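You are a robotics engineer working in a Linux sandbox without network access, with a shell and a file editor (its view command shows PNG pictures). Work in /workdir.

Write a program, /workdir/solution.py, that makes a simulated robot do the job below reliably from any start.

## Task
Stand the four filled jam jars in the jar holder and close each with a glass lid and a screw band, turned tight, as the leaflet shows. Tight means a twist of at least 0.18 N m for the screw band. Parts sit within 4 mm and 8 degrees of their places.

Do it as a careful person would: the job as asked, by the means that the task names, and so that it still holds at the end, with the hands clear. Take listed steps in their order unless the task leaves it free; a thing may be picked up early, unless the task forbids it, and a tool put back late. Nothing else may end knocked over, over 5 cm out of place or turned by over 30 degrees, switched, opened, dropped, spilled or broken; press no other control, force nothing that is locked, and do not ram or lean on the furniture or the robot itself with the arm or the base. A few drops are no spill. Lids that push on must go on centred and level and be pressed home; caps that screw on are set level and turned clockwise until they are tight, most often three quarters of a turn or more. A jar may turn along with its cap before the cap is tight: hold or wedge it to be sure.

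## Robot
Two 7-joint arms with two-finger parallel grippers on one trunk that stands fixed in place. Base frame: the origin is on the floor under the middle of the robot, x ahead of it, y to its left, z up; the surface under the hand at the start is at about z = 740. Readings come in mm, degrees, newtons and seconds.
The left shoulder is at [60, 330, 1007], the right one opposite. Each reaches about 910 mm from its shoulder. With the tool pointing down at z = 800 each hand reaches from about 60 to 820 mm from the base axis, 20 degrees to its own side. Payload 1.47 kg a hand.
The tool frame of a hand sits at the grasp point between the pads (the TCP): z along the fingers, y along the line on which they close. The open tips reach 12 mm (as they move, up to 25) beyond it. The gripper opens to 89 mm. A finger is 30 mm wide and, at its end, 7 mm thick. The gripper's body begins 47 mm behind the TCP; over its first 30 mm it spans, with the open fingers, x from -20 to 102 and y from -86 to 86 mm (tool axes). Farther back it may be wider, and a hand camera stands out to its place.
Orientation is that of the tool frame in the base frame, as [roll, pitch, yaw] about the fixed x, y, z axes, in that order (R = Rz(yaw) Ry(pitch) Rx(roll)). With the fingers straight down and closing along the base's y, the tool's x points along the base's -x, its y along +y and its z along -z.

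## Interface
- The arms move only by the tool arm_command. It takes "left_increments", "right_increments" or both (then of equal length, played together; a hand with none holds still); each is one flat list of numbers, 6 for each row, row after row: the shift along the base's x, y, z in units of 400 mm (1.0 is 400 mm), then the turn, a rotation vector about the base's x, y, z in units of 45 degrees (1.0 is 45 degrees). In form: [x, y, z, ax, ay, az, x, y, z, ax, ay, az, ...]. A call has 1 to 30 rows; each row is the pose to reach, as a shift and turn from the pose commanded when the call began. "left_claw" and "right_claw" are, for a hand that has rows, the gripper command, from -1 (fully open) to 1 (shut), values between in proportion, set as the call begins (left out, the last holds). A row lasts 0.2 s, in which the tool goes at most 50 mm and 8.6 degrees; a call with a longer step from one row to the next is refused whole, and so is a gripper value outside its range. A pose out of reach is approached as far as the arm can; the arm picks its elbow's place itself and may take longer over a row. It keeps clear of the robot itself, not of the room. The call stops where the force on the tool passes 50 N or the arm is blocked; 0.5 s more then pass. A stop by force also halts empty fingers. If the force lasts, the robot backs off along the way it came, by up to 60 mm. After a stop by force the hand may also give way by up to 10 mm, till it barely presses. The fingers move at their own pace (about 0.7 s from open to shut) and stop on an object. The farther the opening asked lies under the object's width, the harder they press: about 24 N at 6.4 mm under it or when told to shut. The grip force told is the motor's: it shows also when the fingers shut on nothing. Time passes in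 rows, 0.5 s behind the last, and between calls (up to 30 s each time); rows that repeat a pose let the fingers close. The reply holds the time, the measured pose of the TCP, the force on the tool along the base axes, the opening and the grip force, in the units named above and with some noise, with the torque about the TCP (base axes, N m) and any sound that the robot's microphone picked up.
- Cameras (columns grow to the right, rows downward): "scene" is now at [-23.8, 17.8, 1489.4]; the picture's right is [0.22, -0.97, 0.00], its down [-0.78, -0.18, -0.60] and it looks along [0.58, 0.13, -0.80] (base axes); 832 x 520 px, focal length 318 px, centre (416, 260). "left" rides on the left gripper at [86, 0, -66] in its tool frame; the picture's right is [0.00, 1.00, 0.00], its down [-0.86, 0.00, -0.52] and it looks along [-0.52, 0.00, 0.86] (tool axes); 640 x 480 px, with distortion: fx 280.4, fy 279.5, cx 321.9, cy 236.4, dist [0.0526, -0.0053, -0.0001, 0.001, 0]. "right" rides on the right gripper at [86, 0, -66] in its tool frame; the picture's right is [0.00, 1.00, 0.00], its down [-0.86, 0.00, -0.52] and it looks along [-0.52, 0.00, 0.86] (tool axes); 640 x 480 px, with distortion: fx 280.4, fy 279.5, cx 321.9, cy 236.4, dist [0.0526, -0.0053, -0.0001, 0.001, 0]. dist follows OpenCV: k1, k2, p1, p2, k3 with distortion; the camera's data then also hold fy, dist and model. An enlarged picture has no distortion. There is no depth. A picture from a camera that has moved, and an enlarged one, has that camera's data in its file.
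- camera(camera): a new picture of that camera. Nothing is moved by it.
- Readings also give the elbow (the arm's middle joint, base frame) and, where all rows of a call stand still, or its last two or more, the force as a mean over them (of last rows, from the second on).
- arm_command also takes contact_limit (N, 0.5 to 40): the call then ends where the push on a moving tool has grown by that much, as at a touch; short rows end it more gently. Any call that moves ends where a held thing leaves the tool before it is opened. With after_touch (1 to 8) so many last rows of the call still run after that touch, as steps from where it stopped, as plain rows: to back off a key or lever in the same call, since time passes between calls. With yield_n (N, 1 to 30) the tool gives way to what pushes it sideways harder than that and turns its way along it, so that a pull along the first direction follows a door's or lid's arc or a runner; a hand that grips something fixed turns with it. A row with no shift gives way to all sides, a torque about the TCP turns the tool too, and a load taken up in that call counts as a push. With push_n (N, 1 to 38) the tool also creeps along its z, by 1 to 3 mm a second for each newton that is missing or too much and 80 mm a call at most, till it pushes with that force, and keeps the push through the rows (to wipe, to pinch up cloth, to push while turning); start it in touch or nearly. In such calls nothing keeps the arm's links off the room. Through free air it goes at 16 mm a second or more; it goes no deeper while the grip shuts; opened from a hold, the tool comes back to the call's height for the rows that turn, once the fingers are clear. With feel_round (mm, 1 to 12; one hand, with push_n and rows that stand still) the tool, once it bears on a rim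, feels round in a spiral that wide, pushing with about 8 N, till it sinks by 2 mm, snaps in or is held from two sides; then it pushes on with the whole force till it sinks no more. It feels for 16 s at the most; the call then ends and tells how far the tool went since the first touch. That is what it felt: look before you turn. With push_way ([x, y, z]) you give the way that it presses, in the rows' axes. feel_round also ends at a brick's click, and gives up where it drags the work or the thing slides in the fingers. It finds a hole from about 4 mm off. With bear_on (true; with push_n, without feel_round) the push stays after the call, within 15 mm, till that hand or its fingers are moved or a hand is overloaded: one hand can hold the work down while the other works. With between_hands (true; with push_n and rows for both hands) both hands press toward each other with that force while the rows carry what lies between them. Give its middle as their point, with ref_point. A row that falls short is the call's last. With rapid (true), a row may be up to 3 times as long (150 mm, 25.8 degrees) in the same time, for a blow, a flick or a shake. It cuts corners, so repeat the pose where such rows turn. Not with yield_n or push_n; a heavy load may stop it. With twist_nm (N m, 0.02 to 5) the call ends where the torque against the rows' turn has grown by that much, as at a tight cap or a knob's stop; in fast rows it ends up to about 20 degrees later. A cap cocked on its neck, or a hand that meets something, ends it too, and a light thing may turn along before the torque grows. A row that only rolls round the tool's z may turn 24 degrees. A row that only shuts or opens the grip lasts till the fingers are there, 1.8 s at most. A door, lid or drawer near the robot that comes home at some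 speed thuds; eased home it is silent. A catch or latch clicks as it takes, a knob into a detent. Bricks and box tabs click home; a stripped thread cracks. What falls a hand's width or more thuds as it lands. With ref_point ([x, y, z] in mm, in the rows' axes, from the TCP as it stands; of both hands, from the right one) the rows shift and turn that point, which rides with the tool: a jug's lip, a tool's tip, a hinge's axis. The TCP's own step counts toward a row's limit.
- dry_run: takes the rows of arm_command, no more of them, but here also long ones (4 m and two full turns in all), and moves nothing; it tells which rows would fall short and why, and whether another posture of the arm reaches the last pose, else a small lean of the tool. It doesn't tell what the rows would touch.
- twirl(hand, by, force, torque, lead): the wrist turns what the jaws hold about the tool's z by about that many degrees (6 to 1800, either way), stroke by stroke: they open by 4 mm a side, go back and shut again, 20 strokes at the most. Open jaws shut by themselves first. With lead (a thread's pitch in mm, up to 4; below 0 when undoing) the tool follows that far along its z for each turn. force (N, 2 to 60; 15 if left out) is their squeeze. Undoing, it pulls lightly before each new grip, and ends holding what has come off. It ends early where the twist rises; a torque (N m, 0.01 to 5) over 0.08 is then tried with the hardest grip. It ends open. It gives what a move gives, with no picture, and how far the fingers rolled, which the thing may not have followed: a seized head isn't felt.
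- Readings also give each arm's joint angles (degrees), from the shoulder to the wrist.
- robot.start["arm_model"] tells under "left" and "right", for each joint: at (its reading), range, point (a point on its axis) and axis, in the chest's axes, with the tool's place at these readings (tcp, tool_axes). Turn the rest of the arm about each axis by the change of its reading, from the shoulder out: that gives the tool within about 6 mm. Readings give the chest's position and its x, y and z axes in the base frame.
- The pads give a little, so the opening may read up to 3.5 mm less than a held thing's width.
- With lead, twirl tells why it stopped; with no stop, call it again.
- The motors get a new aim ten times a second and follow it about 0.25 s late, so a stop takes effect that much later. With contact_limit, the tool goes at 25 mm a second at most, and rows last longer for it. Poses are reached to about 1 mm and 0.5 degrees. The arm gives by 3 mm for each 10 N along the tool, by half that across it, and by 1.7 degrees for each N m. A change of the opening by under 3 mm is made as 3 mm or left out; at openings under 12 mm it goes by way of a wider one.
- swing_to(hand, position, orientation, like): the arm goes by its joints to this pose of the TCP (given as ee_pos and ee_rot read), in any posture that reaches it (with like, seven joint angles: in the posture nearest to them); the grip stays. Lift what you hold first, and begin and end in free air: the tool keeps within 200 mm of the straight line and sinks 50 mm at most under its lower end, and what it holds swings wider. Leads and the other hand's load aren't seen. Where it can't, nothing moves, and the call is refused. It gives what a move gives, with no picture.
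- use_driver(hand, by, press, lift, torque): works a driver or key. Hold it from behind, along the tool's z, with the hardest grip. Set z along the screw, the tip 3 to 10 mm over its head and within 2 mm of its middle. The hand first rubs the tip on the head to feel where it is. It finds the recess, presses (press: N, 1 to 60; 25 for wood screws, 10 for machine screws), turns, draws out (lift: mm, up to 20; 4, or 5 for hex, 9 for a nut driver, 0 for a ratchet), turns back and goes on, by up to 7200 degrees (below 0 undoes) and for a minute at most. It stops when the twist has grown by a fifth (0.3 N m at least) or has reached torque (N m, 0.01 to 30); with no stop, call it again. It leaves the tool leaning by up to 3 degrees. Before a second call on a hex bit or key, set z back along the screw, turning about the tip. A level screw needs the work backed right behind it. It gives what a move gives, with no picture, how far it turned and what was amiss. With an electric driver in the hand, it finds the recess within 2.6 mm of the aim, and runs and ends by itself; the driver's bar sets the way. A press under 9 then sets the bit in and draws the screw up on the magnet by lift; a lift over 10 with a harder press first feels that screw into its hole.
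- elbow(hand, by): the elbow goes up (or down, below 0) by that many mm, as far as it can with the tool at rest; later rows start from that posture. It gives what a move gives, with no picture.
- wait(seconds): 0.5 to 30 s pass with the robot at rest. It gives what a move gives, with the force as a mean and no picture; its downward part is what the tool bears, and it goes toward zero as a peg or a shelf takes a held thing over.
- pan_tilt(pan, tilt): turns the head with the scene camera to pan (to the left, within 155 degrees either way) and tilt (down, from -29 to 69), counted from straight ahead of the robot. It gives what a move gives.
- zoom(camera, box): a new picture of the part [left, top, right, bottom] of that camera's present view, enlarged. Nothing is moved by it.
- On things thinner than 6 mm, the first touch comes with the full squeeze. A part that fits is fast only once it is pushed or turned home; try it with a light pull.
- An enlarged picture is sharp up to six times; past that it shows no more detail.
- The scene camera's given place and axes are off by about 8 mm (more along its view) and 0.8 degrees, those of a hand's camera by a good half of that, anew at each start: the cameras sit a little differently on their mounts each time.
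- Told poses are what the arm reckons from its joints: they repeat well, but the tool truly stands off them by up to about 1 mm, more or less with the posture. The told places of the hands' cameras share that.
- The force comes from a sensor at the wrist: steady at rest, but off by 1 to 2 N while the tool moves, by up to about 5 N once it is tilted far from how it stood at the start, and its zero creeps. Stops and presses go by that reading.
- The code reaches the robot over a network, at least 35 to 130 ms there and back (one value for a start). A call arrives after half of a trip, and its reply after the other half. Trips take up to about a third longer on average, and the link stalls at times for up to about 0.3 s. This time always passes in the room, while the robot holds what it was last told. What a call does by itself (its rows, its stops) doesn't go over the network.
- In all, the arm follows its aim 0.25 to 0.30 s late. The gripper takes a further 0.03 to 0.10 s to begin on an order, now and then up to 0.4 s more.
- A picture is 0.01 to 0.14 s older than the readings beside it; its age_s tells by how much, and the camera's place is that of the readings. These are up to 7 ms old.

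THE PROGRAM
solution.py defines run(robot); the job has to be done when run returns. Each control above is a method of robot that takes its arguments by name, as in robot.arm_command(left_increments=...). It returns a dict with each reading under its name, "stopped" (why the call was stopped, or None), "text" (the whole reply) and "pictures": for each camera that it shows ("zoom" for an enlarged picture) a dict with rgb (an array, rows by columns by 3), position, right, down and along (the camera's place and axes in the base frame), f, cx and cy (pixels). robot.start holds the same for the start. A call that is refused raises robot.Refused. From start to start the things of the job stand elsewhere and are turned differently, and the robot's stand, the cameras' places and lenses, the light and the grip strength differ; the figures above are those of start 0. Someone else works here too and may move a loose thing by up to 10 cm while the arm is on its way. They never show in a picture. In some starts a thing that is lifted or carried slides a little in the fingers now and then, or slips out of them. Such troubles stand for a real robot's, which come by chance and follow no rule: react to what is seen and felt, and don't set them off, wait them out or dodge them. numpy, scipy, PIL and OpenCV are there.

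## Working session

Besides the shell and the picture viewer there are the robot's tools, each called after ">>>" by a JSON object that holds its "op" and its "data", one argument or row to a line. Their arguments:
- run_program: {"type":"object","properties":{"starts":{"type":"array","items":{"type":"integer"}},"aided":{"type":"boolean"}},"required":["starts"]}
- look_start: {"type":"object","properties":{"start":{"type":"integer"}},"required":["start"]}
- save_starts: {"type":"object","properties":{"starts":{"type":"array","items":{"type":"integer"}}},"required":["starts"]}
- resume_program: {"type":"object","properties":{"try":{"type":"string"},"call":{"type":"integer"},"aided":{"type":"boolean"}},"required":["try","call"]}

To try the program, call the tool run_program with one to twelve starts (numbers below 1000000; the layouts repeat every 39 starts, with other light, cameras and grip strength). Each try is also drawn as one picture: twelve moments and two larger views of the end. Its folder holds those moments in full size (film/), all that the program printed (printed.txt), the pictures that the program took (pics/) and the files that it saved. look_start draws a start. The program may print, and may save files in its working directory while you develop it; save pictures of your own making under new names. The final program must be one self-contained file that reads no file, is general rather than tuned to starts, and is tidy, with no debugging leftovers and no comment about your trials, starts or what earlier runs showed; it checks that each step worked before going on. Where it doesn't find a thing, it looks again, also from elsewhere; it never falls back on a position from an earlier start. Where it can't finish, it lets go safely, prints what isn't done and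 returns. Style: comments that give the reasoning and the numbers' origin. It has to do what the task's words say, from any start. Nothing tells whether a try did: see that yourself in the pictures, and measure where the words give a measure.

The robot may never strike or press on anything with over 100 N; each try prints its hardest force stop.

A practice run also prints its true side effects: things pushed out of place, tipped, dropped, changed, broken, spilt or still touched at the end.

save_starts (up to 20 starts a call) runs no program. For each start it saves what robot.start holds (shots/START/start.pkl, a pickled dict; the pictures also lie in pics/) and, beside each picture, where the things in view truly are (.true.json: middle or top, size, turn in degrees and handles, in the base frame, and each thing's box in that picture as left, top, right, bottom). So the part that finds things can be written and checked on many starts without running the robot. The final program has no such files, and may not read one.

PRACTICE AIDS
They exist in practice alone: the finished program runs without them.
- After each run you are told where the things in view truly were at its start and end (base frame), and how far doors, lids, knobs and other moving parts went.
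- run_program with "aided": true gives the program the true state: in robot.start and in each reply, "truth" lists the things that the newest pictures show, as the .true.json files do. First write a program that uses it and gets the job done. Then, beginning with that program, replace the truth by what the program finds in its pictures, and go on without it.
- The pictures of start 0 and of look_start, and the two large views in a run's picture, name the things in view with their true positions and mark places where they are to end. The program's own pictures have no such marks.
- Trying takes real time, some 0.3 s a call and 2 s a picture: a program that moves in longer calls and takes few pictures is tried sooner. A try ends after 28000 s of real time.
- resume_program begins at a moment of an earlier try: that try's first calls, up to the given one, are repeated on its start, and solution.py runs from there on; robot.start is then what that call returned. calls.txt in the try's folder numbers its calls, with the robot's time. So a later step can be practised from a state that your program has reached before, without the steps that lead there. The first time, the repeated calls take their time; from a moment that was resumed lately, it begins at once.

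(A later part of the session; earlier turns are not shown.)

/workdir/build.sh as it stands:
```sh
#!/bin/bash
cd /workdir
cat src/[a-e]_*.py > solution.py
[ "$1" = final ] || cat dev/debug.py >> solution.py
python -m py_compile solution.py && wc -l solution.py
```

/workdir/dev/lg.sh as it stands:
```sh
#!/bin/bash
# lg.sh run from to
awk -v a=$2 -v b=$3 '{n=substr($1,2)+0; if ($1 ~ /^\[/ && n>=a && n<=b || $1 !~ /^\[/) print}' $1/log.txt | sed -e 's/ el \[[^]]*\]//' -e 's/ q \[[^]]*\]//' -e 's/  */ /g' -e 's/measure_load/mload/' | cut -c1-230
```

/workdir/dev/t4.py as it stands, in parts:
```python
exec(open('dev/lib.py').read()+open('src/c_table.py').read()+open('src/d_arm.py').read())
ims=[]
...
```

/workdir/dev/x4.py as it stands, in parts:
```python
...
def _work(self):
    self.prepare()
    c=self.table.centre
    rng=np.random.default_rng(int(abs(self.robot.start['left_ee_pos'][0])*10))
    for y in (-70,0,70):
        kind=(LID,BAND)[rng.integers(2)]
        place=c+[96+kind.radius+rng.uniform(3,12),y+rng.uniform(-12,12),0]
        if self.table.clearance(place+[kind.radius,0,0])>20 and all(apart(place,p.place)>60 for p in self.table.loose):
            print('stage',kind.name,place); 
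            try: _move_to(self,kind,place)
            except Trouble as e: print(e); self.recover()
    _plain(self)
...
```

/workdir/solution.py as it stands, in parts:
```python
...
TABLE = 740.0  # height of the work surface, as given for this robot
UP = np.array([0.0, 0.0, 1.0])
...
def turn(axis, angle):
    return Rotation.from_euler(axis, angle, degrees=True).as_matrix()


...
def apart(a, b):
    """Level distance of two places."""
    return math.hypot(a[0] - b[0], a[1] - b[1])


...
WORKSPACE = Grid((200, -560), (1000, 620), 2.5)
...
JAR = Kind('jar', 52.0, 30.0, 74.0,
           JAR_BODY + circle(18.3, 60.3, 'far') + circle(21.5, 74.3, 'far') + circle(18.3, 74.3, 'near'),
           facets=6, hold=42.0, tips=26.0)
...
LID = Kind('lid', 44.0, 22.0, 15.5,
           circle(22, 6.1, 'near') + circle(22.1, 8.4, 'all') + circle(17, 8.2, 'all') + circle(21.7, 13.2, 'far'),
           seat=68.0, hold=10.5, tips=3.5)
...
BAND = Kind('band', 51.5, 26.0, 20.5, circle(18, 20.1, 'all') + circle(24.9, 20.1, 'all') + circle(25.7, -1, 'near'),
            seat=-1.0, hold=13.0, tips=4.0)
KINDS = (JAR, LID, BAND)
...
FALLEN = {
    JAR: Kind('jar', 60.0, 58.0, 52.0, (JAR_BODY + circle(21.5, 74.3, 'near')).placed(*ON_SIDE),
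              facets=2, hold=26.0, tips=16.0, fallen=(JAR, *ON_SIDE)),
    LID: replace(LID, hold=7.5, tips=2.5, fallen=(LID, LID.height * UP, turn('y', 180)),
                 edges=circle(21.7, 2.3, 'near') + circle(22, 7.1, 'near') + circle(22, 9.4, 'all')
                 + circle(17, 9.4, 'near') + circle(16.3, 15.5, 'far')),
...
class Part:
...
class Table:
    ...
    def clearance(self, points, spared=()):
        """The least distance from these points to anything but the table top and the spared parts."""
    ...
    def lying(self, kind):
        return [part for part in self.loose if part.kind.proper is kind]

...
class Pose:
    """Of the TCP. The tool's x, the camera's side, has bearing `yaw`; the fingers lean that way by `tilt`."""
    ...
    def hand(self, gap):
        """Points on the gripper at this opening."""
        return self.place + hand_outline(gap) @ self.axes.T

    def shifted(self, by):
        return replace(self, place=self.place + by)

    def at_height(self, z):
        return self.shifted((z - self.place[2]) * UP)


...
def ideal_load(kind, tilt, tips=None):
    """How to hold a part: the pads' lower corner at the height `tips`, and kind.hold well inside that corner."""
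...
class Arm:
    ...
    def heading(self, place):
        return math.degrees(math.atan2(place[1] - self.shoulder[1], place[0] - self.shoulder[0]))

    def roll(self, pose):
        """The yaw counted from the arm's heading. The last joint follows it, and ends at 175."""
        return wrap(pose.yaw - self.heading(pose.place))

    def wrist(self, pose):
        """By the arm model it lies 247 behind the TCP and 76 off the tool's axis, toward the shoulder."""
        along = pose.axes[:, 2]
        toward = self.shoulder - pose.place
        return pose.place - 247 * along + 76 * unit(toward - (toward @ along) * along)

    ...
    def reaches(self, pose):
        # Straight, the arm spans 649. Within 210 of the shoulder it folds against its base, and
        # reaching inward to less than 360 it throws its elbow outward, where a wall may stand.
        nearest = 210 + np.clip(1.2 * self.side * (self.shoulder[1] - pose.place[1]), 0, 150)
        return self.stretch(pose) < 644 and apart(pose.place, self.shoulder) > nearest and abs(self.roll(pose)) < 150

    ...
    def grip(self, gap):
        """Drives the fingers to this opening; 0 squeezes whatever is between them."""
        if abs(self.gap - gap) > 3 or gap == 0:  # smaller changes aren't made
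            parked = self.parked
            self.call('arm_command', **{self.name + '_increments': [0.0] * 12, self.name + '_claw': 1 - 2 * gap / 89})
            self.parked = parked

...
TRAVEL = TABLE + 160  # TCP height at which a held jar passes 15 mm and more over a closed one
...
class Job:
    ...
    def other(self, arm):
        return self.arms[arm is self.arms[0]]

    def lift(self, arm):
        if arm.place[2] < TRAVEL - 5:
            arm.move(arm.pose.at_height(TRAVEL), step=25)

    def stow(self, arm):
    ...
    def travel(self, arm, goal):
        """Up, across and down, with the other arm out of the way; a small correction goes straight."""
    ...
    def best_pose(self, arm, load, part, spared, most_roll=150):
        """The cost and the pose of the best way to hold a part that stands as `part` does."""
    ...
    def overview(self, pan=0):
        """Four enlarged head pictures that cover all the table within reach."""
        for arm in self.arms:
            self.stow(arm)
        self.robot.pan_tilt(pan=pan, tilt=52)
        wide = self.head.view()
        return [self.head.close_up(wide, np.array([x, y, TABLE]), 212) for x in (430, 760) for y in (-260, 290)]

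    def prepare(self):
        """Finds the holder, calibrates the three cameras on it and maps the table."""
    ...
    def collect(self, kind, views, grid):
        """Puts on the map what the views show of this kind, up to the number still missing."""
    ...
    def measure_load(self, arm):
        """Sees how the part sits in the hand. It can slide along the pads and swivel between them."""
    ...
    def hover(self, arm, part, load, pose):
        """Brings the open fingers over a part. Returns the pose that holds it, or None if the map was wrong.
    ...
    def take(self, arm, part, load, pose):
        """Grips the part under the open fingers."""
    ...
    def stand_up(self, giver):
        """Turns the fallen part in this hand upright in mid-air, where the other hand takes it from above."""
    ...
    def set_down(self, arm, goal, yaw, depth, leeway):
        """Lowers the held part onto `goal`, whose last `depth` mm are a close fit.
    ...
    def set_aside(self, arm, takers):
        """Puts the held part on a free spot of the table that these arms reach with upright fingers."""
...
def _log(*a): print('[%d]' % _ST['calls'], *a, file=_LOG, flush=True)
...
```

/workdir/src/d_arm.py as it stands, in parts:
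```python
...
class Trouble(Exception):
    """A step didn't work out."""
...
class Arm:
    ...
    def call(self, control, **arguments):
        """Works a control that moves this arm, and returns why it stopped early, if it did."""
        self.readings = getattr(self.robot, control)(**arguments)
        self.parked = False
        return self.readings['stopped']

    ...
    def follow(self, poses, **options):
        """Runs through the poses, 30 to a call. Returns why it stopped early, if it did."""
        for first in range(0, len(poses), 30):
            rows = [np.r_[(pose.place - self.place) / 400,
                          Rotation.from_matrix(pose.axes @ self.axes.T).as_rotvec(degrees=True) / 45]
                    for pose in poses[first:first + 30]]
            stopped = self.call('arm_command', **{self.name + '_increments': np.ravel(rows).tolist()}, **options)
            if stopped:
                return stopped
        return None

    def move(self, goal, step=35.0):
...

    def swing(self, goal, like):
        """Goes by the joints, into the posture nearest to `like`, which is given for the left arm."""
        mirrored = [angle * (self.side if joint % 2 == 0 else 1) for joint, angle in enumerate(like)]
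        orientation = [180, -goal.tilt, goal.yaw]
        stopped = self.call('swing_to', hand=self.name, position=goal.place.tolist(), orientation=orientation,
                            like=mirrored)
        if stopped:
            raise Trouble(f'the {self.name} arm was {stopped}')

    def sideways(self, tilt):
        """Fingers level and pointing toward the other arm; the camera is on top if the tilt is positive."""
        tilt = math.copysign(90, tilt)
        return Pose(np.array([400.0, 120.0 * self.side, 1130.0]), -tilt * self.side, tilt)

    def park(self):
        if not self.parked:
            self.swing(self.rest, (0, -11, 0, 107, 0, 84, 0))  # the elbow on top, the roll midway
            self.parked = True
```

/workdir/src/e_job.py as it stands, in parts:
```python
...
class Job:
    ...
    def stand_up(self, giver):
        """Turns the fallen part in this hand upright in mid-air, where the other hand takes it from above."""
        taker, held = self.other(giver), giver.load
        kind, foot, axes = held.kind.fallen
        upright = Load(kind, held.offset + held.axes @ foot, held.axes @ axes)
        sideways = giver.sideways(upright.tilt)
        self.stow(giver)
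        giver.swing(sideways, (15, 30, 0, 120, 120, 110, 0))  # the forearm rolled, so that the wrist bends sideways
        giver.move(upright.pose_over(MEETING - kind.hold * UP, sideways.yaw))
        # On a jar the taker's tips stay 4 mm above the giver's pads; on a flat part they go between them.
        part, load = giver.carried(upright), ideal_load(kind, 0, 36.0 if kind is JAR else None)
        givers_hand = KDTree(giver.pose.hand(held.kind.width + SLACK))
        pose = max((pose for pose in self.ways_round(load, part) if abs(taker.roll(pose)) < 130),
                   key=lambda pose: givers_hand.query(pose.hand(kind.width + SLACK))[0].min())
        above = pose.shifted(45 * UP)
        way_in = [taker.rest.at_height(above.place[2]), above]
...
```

```bash
cd /workdir && grep -E "STAND_UP|TROUBLE|RECOVER" runs/033_start6/log.txt | head -20; n=$(grep -m1 STAND_UP runs/033_start6/log.txt | tr -d '[' | cut -d']' -f1); dev/lg.sh runs/033_start6 $((n-1)) $((n+38))
```

```text
[146] TROUBLE in take the fingers met something beside a lid
[146] RECOVER
[154] TROUBLE in take the fingers met something beside a lid
[154] RECOVER
[189] TROUBLE in take the fingers met something beside a lid
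[189] RECOVER
[232] STAND_UP right
[376] STAND_UP right
[232] FIT#84 mload<advance lid* share 0.80 at [ 557.3 -164.7 874.4] moved [-0.5 0.6 0.1] [0. 0. 0.] 0.2s ('err', [-0.7, 0.3, -0.8], 'tilt', 179)
[232] STAND_UP right
[233] swing r [ 480.3 -350.3 1100.1] [-179.8 -0.1 0. ] F [-0.3, -0.7, 0.1] gap 44.4 t 544.9 
[234] swing r [ 400.3 -120.3 1129.7] [-167.8 89.8 -77.7] F [0.1, -0.4, -0.2] gap 44.4 t 548.6 
[235] arm_c r [ 399.4 0.8 1149.2] [-0.1 -0.3 89.9] F [-0.2, -0.2, -1.0] gap 44.1 t 551.8 
[236] arm_c l [ 479.2 349.3 1231.4] [-180. 0. 0.3] F [-0.2, -0.3, 0.4] gap 56.0 t 553.4 
[237] arm_c l [ 400.3 0. 1231.9] [-179.9 0.1 -0.2] F [-0.1, -0.5, 0.2] gap 56.0 t 556.6 
[239] FIT#85 measure<stand_up lid share 0.73 at [ 401.7 0.5 1158.8] moved [-0.2 1.7 -0.7] [-2.7 -1.9 0. ] 0.2s ('err', [3.1, -0.2, 1.6], 'tilt', 1)
[239] TAKE left ('lid', [402.0, 1.0, 1159.0], -90) ('pose', 0, 0.0)
[240] arm_c l [ 402.4 1.8 1202.7] [-180. 0.1 -0.2] F [-0.3, -0.2, 0.5] gap 56.0 t 557.8 
[241] arm_c l [ 402.6 0.5 1186. ] [-180. 0.2 -0.2] F [-0.1, -0.3, 0.2] gap 56.0 t 559.4 lim 4 
[242] arm_c l [ 402.6 0.7 1186. ] [-179.9 -0.2 -0.1] F [0.0, 0.7, 0.1] gap 44.4 t 561.2 
[243] arm_c r [ 398.6 0.3 1149.3] [-0.1 -0.4 90. ] F [-0.2, -0.1, -0.4] gap 55.7 t 562.5 
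[244] arm_c r [ 399.5 1. 1088.6] [ 0. -0.1 90.1] F [-0.1, -0.1, -0.4] gap 55.7 t 564.1 
[245] arm_c r [ 400.3 -119.6 1130.5] [ 141.1 90. -129.5] F [0.2, -0.3, 0.4] gap 55.7 t 567.3 
[246] swing r [ 480.7 -350.1 1099.8] [-179.8 -0.2 -0.1] F [0.2, -0.3, 0.1] gap 55.7 t 569.6 
[248] FIT#86 mload<stand_up lid share 0.78 at [ 401.1 -0.6 1157.6] moved [-1. -1.3 -1.2] [0. 0. 0.] 0.2s ('err', [2.0, -0.6, 0.4], 'tilt', 1)
[248] PUT_ON left [525.0, -11.0, 754.0] 
[249] arm_c l [472.8 -11.6 900.4] [-180. 0.1 0.7] F [-0.5, -0.3, 0.2] gap 44.4 t 572.4 
[251] FIT#87 measure<put_on jar share 0.85 at [526.1 -11.4 754.3] moved [ 0.2 -0.3 0.3] [ 0. 0. -0.1] 0.2s ('err', [1.1, -0.4, 0.3], 'tilt', 0)
[252] arm_c l [527.8 -9.5 900.3] [-180. 0.2 1.2] F [-0.2, -0.3, 0.5] gap 44.4 t 573.9 
[253] arm_c l [526.9 -10.5 871.7] [180. -0.4 0.6] F [0.1, 0.2, -0.1] gap 44.4 t 574.7 
[255] FIT#88 mload<put_on lid share 0.74 at [525.8 -11. 842.8] moved [ 0.3 0.8 -0.5] [0. 0. 0.] 0.1s ('err', [2.7, -0.0, 0.5], 'tilt', 1)
[255] SET_DOWN left [526.1, -11.4, 822.0] 
[256] arm_c l [527. -10.4 862.1] [-180. 0.1 1.2] F [-0.2, -0.4, 0.0] gap 44.4 t 575.9 
[257] arm_c l [528.2 -11. 851.7] [-180. 0.1 1.1] F [0.0, -0.2, 0.5] gap 44.4 t 577.9 lim 5 stopped in row 7 (left hand): the force on the tool changed by as much as was asked; the commanded pose now li 
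[258] arm_c l [528.2 -11. 851.7] [-180. 0.1 1.1] F [-0.2, -0.2, 0.3] gap 56.0 t 579.1 
[259] arm_c l [527.3 -11.3 877.8] [-180. 0.2 1.2] F [-0.4, -0.1, -0.3] gap 56.0 t 580.2 
[261] FIT#89 measure<put_on lid share 0.67 at [525.6 -11.6 821.7] moved [-0.5 0.2 -0.3] [ 1.8 1.9 -0. ] 0.2s ('err', [1.9, -0.6, -0.5], 'tilt', 0)
[261] OVERVIEW
[262] arm_c l [526.9 -10.8 900.2] [-180. 0.1 1.1] F [0.2, -0.5, 0.1] gap 56.0 t 581.4 
[263] swing l [ 480. 350.8 1099.5] [-180. 0.1 -0.1] F [0.0, -0.4, -0.1] gap 56.0 t 583.2 
[269] FIT#90 recognise<collect lid share 0.74 at [450.3 20.5 740. ] moved [0.3 0.5 0. ] [0. 0. 0.] 0.1s ('err', [0.3, -0.5, -0.2], 'tilt', 0)
[269] FIT#91 recognise<collect lid* share 0.69 at [451.8 20.6 740. ] moved [1.8 0.6 0. ] [0. 0. 0.] 0.1s ('err', [1.8, -0.4, -0.2], 'tilt', 0)
[269] HOVER right ('lid', [450.0, 21.0, 740.0], 0) ('pose', 180, 0.0)
[270] arm_c r [450.4 21.1 900.9] [-180. -0.1 -179.9] F [0.3, -0.4, 0.2] gap 55.7 t 591.6 
```

```bash
cd /workdir && cat > dev/x5.py <<'E'

_plain = Job.work
def _pick(self, part):
    load=ideal_load(part.kind,0)
    c,p,arm=min(((c,p,a) for a in self.arms for c,p in [self.best_pose(a,load,part,[part])]),key=lambda w:w[0])
    if p is None: return None
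    p=self.hover(arm,part,load,p)
    if p is None: return None
    self.take(arm,part,load,p); self.lift(arm); self.measure_load(arm)
    return arm
def _spot(self,arm,rng,room):
    for _ in range(3000):
        place=np.array([rng.uniform(300,800),rng.uniform(-300,450),TABLE])
        if self.table.clearance(place)>room and arm.reaches(Pose(place,arm.heading(place),20).at_height(TRAVEL)): return place
def _work(self):
    self.prepare()
    rng=np.random.default_rng(int(abs(self.robot.start['left_ee_pos'][0])*10))
    for kind in (LID,BAND):
      for part in self.table.lying(kind)[:2]:
        arm=_pick(self,part)
        if not arm: continue
        arm.load=replace(arm.load,kind=replace(kind,fallen=(FALLEN[kind],kind.height*UP,turn('y',180))))
        self.stand_up(arm); arm=self.other(arm)
        for _ in range(20):
            place=_spot(self,arm,rng,50)
            c,p=self.best_pose(arm,arm.load,Part(arm.load.kind,place),())
            if p:
                self.travel(arm,p.shifted(40*UP)); self.set_down(arm,place,p.yaw,0,30); self.table.loose.append(Part(FALLEN[kind],place)); break
        else: self.set_aside(arm,[arm])
        break
    for part in self.table.lying(JAR)[:3]:
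        arm=_pick(self,part)
        if not arm: continue
        for _ in range(200):
            place=_spot(self,arm,rng,85); yaw=rng.uniform(-180,180)
            pose=Pose(place+75*UP,yaw,50)
            if arm.reaches(pose) and arm.reaches(pose.at_height(TRAVEL)) and abs(arm.roll(pose))<110 and self.table.clearance(pose.hand(70))>10 and self.table.clearance(arm.wrist(pose))>70: break
        self.travel(arm,pose); arm.grip(75); arm.load=None; self.lift(arm)
        self.table.loose.append(Part(FALLEN[JAR],place))
    for a in self.arms: self.stow(a)
    self.table.loose=[]
    print([(x['name'][-4:],x['centre'],x['tilt']) for x in self.robot.r.camera(camera='scene')['truth'] if x['name'] in _NAMES and x['tilt']>5])
    _log('STAGED')
    views=self.overview()
    for kind in reversed(KINDS): self.collect(kind,views,WORKSPACE)
    _plain(self)
Job.work=_work
E
./build.sh; cat dev/x5.py >> solution.py
```

```text
1288 solution.py
```

>>> {"op": "run_program", "data": {
  "starts": [1,2,4],
  "aided": true
}}

```text
start 1: the program crashed; ended at 206 s after 117 calls; force stops 0; side effects: none; picture: runs/034_start1/film.png
truly, at the start (base frame, mm): filled jam jar middle [425.0, 141.0, 777.0], turned 140.0 degrees; glass jar lid middle [564.0, -246.0, 748.0], turned -55.0 degrees; filled jam jar middle [633.0, 256.0, 777.0], turned -82.0 degrees; glass jar lid middle [651.0, -244.0, 748.0], turned -118.0 degrees; filled jam jar middle [666.0, 74.0, 777.0], turned 152.0 degrees; glass jar lid middle [424.0, -67.0, 748.0], turned -138.0 degrees; filled jam jar middle [484.0, 324.0, 777.0], turned 118.0 degrees; glass jar lid middle [718.0, -52.0, 748.0], turned -71.0 degrees; screw band middle [583.0, -342.0, 750.0], turned -40.0 degrees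; screw band middle [315.0, -114.0, 750.0], turned 50.0 degrees; screw band middle [289.0, -257.0, 750.0], turned -178.0 degrees; screw band middle [808.0, -325.0, 750.0], turned -84.0 degrees
truly, at the end (base frame, mm): 
Traceback (most recent call last):
  File "solution.py", line 1286, in run
    try: _run(_Robot(robot))
         ~~~~^^^^^^^^^^^^^^^
  File "solution.py", line 1231, in run
    job.work()
    ~~~~~~~~^^
  File "solution.py", line 1320, in _work
    arm=_pick(self,part)
  File "solution.py", line 1295, in _pick
    p=self.hover(arm,part,load,p)
  File "solution.py", line 1280, in g
    try: return f(self, *a, **k)
                ~^^^^^^^^^^^^^^^
  File "solution.py", line 971, in hover
    self.travel(arm, pose.shifted((kind.height - kind.tips + 10) * UP))
    ~~~~~~~~~~~^^^^^^^^^^^^^^^^^^^^^^^^^^^^^^^^^^^^^^^^^^^^^^^^^^^^^^^^
  File "solution.py", line 837, in travel
    arm.move(pose)
    ~~~~~~~~^^^^^^
  File "solution.py", line 752, in move
    raise Trouble(f'the {self.name} arm was {stopped}')
<run_path>.Trouble: the left arm was stopped in row 8 (left hand): the arm was blocked; the commanded pose is now the measured one

start 2: the program ran to its end; ended at 885 s after 571 calls; force stops 0; side effects: none; picture: runs/034_start2/film.png
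truly, at the start (base frame, mm): filled jam jar middle [337.0, 245.0, 777.0], turned -170.0 degrees; glass jar lid middle [394.0, -19.0, 748.0], turned 92.0 degrees; filled jam jar middle [507.0, 268.0, 777.0], turned 8.0 degrees; glass jar lid middle [728.0, 112.0, 748.0], turned -112.0 degrees; filled jam jar middle [641.0, 293.0, 777.0], turned -86.0 degrees; glass jar lid middle [565.0, -65.0, 748.0], turned -28.0 degrees; filled jam jar middle [699.0, 390.0, 777.0], turned 92.0 degrees; glass jar lid middle [398.0, 63.0, 748.0], turned 82.0 degrees; screw band middle [621.0, -142.0, 750.0], turned -169.0 degrees; screw band middle [471.0, -145.0, 750.0], turned -44.0 degrees; screw band middle [809.0, -158.0, 750.0], turned -10.0 degrees; screw band middle [723.0, -90.0, 750.0], turned 138.0 degrees; sound rhubarb stick middle [537.0, -292.0, 757.0], turned 3.0 degrees; blemished rhubarb stick middle [537.0, -346.0, 757.0], turned -2.0 degrees
truly, at the end (base frame, mm): filled jam jar middle [615.0, 131.0, 791.0], turned 150.0 degrees; glass jar lid middle [524.0, 130.0, 830.0], turned -161.0 degrees; filled jam jar middle [524.0, 39.0, 791.0], turned -90.0 degrees; glass jar lid middle [524.0, 38.0, 830.0], turned -124.0 degrees; filled jam jar middle [524.0, 131.0, 791.0], turned -89.0 degrees; glass jar lid middle [615.0, 38.0, 830.0], turned -15.0 degrees; filled jam jar middle [616.0, 38.0, 791.0], turned -31.0 degrees; glass jar lid middle [615.0, 131.0, 830.0], turned 100.0 degrees; screw band middle [615.0, 131.0, 827.0], turned 119.0 degrees; screw band middle [524.0, 131.0, 827.0], turned 173.0 degrees; screw band middle [524.0, 39.0, 827.0], turned -81.0 degrees; screw band middle [616.0, 38.0, 827.0], turned 20.0 degrees; blemished rhubarb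 stick middle [537.0, -346.0, 757.0], turned -2.0 degrees; sound rhubarb stick middle [537.0, -400.0, 757.0], turned 3.0 degrees; sound rhubarb stick middle [537.0, -292.0, 757.0], turned 3.0 degrees; sound rhubarb stick middle [537.0, -454.0, 757.0], turned -3.0 degrees
[(' lid', [381.0, 136.0, 748.0], 180), (' jar', [363.0, 383.0, 766.0], 90), (' jar', [693.0, 396.0, 766.0], 90), ('band', [424.0, -167.0, 750.0], 180)]
All four jars are closed tight.

start 4: the program ran to its end; ended at 904 s after 588 calls; force stops 0; side effects: none; picture: runs/034_start4/film.png
truly, at the start (base frame, mm): filled jam jar middle [480.0, 123.0, 777.0], turned 118.0 degrees; glass jar lid middle [578.0, -235.0, 748.0], turned 49.0 degrees; filled jam jar middle [698.0, 182.0, 777.0], turned -35.0 degrees; glass jar lid middle [380.0, -6.0, 748.0], turned -50.0 degrees; filled jam jar middle [724.0, -153.0, 777.0], turned 77.0 degrees; glass jar lid middle [795.0, -407.0, 748.0], turned 21.0 degrees; filled jam jar middle [663.0, 272.0, 777.0], turned 4.0 degrees; glass jar lid middle [689.0, -291.0, 748.0], turned 163.0 degrees; screw band middle [417.0, -115.0, 750.0], turned -99.0 degrees; screw band middle [485.0, -247.0, 750.0], turned -23.0 degrees; screw band middle [290.0, -268.0, 750.0], turned -120.0 degrees; screw band middle [715.0, -14.0, 750.0], turned -165.0 degrees; sound rhubarb stick middle [537.0, -442.0, 757.0], turned 3.0 degrees; blemished rhubarb stick middle [537.0, -496.0, 757.0], turned -2.0 degrees; sound rhubarb stick middle [663.0, -442.0, 757.0], turned 0.0 degrees; sound rhubarb stick middle [663.0, -496.0, 757.0], turned 3.0 degrees
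truly, at the end (base frame, mm): filled jam jar middle [616.0, -111.0, 791.0], turned 148.0 degrees; glass jar lid middle [617.0, -111.0, 830.0], turned 59.0 degrees; filled jam jar middle [524.0, -111.0, 791.0], turned 90.0 degrees; glass jar lid middle [524.0, -20.0, 830.0], turned -50.0 degrees; filled jam jar middle [524.0, -20.0, 791.0], turned -150.0 degrees; glass jar lid middle [525.0, -111.0, 830.0], turned 50.0 degrees; filled jam jar middle [616.0, -19.0, 791.0], turned -90.0 degrees; glass jar lid middle [617.0, -19.0, 830.0], turned -168.0 degrees; screw band middle [524.0, -111.0, 827.0], turned -174.0 degrees; screw band middle [524.0, -20.0, 827.0], turned -47.0 degrees; screw band middle [616.0, -19.0, 827.0], turned 172.0 degrees; screw band middle [616.0, -111.0, 827.0], turned 76.0 degrees; sound rhubarb stick middle [537.0, -442.0, 757.0], turned 3.0 degrees; blemished rhubarb stick middle [537.0, -496.0, 757.0], turned -2.0 degrees; sound rhubarb stick middle [663.0, -442.0, 757.0], turned 0.0 degrees; sound rhubarb stick middle [537.0, -550.0, 757.0], turned 4.0 degrees
[(' jar', [531.0, 409.0, 766.0], 90), (' lid', [402.0, -17.0, 748.0], 180), (' jar', [501.0, -289.0, 766.0], 90), (' jar', [359.0, 270.0, 766.0], 90), ('band', [704.0, 418.0, 750.0], 180)]
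All four jars are closed tight.
```

```bash
cd /workdir && grep -E "^\[[0-9]+\] +(arm_c|swing)|HOVER|STAND" runs/034_start1/log.txt | tail -16 | sed -e 's/  */ /g' | cut -c1-220; for r in 2 4; do sed -n '/STAGED/,$p' runs/034_start$r/log.txt | grep -E -A3 "STAND_UP|SET_ASIDE|SCAN|TROUBLE" | grep -v "swing.*480" | sed -e 's/  */ /g' | cut -c1-170; done
```

```text
[99] HOVER left ('jar', [666.0, 76.0, 740.0], -28) ('pose', 272, 0.0)
[100] arm_c r [346.2 195.9 900.1] [-179.7 -0.2 105.3] F [0.0, 0.3, 0.1] gap 63.2 q [ 35 32 32 89 -18 63 -32] el [ 200 -193 1231] t 180.3 
[101] swing r [ 480.1 -350.6 1100. ] [-179.7 -0.1 0. ] F [-0.3, 0.3, -0.1] gap 63.2 q [ -3 -11 0 106 0 84 -3] el [ 54 -329 1304] t 182.1 
[102] arm_c l [666.3 76.3 900.8] [179.8 0. -87.6] F [-0.2, -0.2, 0.1] gap 63.5 q [ 12 42 15 68 -10 70 -59] el [ 285 263 1188] t 185.4 
[103] arm_c l [665.7 76. 845.6] [-179.8 0. -88. ] F [-0.2, -0.4, 0.7] gap 63.5 q [ 12 44 15 73 -11 63 -59] el [ 292 262 1178] t 186.4 
[106] arm_c l [666.7 76.2 841.9] [-179.8 -0.1 -88.1] F [-0.2, -0.4, -0.1] gap 63.5 q [ 12 45 15 73 -11 62 -59] el [ 294 263 1177] t 187.6 
[107] arm_c l [665.3 75.4 787.8] [179.6 0. -88.1] F [-0.2, -0.1, 0.0] gap 63.5 q [ 13 49 14 75 -12 57 -58] el [ 306 260 1158] t 191.1 lim 4 
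[108] arm_c l [665.7 75.5 788.6] [179.7 0. -88.2] F [-1.3, 0.0, 0.0] gap 51.9 q [ 13 49 14 74 -12 57 -58] el [ 306 260 1158] t 192.9 
[109] arm_c l [665.4 75.1 898.7] [-179.9 -0.1 -88.3] F [-0.1, -0.2, -2.6] gap 51.9 q [ 12 42 15 69 -11 70 -59] el [ 284 264 1190] t 194.5 
[112] arm_c l [370.4 441.8 900.2] [-179.8 -49.4 21.2] F [-2.9, 0.3, -0.4] gap 51.9 q [ -33 -38 32 168 143 2 -118] el [ -46 227 1264] t 198.9 
[113] arm_c l [370.6 441. 815.8] [179.9 -50.3 20.9] F [-3.2, 0.6, 0.0] gap 51.9 q [ -58 -24 52 170 171 24 -150] el [ 48 231 1286] t 200.1 
[114] arm_c l [370.6 441.1 815.9] [179.9 -50.3 20.9] F [-3.1, 0.4, 2.5] gap 74.5 q [ -58 -24 52 170 171 24 -150] el [ 48 230 1287] t 201.3 
[115] arm_c l [370.4 441.2 900.1] [179.6 -50.3 21.3] F [-3.3, -0.1, 1.9] gap 74.5 q [ -32 -38 30 168 147 3 -124] el [ -48 229 1265] t 202.8 
[115] HOVER left ('jar', [634.0, 258.0, 740.0], -22) ('pose', -22, 0.0)
[116] arm_c l [371. 441.4 899.3] [179.6 -50.4 21.5] F [-3.0, 0.0, 2.3] gap 63.5 q [ -33 -38 31 168 147 3 -124] el [ -47 228 1265] t 204.0 
[117] arm_c l [511.7 383.8 904.9] [-179.5 -25.8 -0.5] F [-1.5, 0.3, 0.8] gap 63.5 q [ 106 -22 -99 120 137 -35 -148] el [ 144 429 1275] t 206.3 stopped in row 8 (left hand): the arm was blocked; the commanded pose is now 
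[207] STAND_UP left
[209] swing l [ 399.8 119.6 1129.9] [ -5.7 -90. 95.9] F [-0.1, -0.1, -2.9] gap 60.0 q [ 78 -65 -63 148 43 39 -101] el [ 55 592 1148] t 341.6 
[210] arm_c l [ 400.6 11.9 1145.1] [172.8 -89.9 -82.9] F [0.0, 0.1, -2.9] gap 60.0 q [ 102 -63 -61 143 55 20 -108] el [ 157 564 1162] t 343.0 
--
[263] STAND_UP left
[265] swing l [ 400. 120.5 1129.7] [ 42.9 90. -47.4] F [0.2, -0.6, -3.0] gap 60.0 q [-11 -19 3 143 86 97 55] el [ 15 317 1301] t 411.1 
[266] arm_c l [ 399.9 10.2 1146.4] [-158.7 89.9 111.5] F [0.1, -0.1, -2.7] gap 59.6 q [ -2 -20 15 141 100 82 58] el [ 6 313 1299] t 412.6 
--
[380] STAND_UP left
[381] swing l [ 479.5 349. 1099.4] [179.8 -0.1 0. ] F [0.3, -0.1, -0.2] gap 44.4 q [ -2 -11 0 107 0 84 -2] el [ 55 329 1305] t 534.8 
[382] swing l [ 400.3 119.8 1129.7] [-160.9 90. 109. ] F [0.1, -0.1, -0.6] gap 44.4 q [-11 -19 3 143 86 97 55] el [ 13 318 1301] t 538.5 
[383] arm_c l [ 399.7 0.3 1149.6] [ 0. 0. -89.9] F [0.3, -0.8, -1.0] gap 44.4 q [ 13 43 27 121 133 154 12] el [ 283 253 1187] t 541.7 
--
[494] STAND_UP right
[496] swing r [ 400. -119.7 1130.5] [-23.5 90. 66.7] F [0.4, 0.5, 0.6] gap 52.0 q [ 78 -64 -63 147 45 41 76] el [ 53 -587 1156] t 666.9 
[497] arm_c r [ 399.9 -0.7 1151.3] [ 0. 0. 90.] F [-0.4, 0.5, 0.8] gap 52.0 q [ 150 -108 -96 118 71 86 0] el [ 326 -420 911] t 670.1 
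[191] STAND_UP right
[192] swing r [ 479.5 -350.4 1099.9] [-179.9 0.2 0.1] F [0.0, 0.3, -2.5] gap 59.7 q [ -1 -10 -1 106 0 84 -2] el [ 55 -331 1304] t 318.9 
[193] swing r [ 399.6 -119.7 1130. ] [179.1 -89.9 90.8] F [-2.7, -1.7, 2.3] gap 59.7 q [ 78 -65 -63 148 43 40 -101] el [ 55 -591 1149] t 321.7 
[194] arm_c r [ 400. -10.4 1143.9] [ 18.6 -90. -108.6] F [-2.8, -1.7, 1.9] gap 59.7 q [ 102 -63 -61 144 56 19 -109] el [ 160 -565 1160] t 323.1 
--
[233] STAND_UP left
[235] swing l [ 400.3 120. 1129.8] [170.4 89.8 80.3] F [0.0, -0.4, -2.5] gap 60.0 q [-11 -19 3 143 86 97 55] el [ 13 317 1301] t 375.4 
[236] arm_c l [ 399.7 10.7 1148. ] [ -4.6 89.9 -94.5] F [0.1, -0.1, -2.8] gap 60.0 q [ -2 -20 14 141 100 82 58] el [ 5 314 1299] t 376.8 
--
[275] STAND_UP right
[277] swing r [ 399.7 -120. 1129.7] [ -6.9 -90. -83. ] F [-2.5, -1.9, 2.1] gap 60.0 q [ 78 -65 -63 148 43 40 -102] el [ 55 -591 1148] t 427.0 
[278] arm_c r [ 401.2 -11.5 1145.7] [163.1 -89.9 106.9] F [-2.3, -1.8, 2.0] gap 60.0 q [ 102 -62 -61 143 56 20 -109] el [ 156 -563 1163] t 428.4 
--
[390] STAND_UP right
[392] swing r [ 400.3 -120. 1129.6] [ 150.7 89.7 -119.3] F [-2.3, -1.9, 3.5] gap 44.1 q [ 78 -64 -63 147 45 41 77] el [ 53 -588 1155] t 553.4 
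[393] arm_c r [ 400.7 0.5 1148.3] [ 0.2 -0.4 89.6] F [-5.4, -2.4, 7.7] gap 44.1 q [ 151 -108 -96 118 70 87 0] el [ 326 -417 908] t 556.6 
--
[511] STAND_UP left
[513] swing l [ 400.2 120.1 1129.6] [-108.3 89.7 161.8] F [-0.1, -0.7, -0.1] gap 51.6 q [-11 -19 3 143 86 97 55] el [ 13 318 1300] t 682.0 
[514] arm_c l [ 400.4 -2.2 1151.8] [ 0.2 -0.2 -89.6] F [-0.4, -2.0, -1.0] gap 51.6 q [ 13 43 27 121 133 154 12] el [ 282 252 1187] t 685.4 
```

View /workdir/runs/034_start1/film.png

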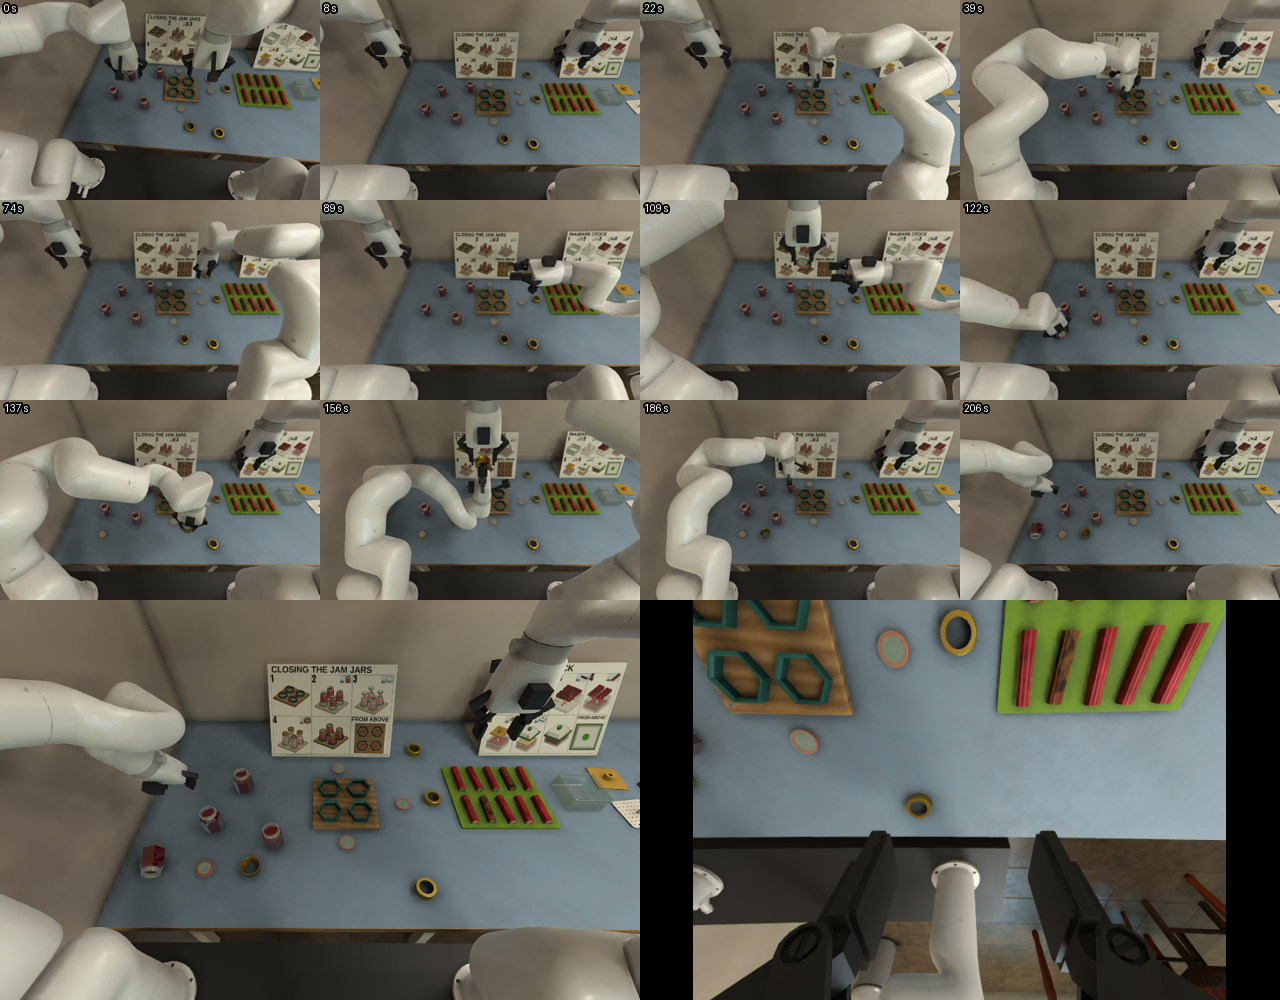

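```bash
cd /workdir && python - <<'E'
p='src/d_arm.py'; s=open(p).read()
old=s[s.index("    def swing(self, goal, like):"):s.index("        if stopped:\n            raise Trouble(f'the {self.name} arm was {stopped}')\n\n    def sideways")]
new='''    def swing(self, goal, like):
        """Goes by the joints, into the posture nearest to `like`. The same angles mirror each other in the two arms."""
        stopped = self.call('swing_to', hand=self.name, position=goal.place.tolist(),
                            orientation=[180, -goal.tilt, goal.yaw], like=like)
'''
s=s.replace(old,new)
s=s.replace("self.swing(self.rest, (0, -11, 0, 107, 0, 84, 0))","self.swing(self.rest, [0, -11, 0, 107, 0, 84, 0])")
open(p,'w').write(s)
p='src/e_job.py'; s=open(p).read()
s=s.replace("giver.swing(sideways, (15, 30, 0, 120, 120, 110, 0))  # the forearm rolled, so that the wrist bends sideways",
"giver.swing(sideways, [-10, -20, 0, 145, 85, 95, -35 - sideways.tilt])  # the elbow on top, the forearm rolled")
open(p,'w').write(s)
p='dev/x5.py'; s=open(p).read()
s=s.replace("if arm.reaches(pose) and","if apart(place,arm.shoulder)>470 and arm.reaches(pose) and")
open(p,'w').write(s)
E
./build.sh; cat dev/x5.py >> solution.py
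```

```text
1286 solution.py
```

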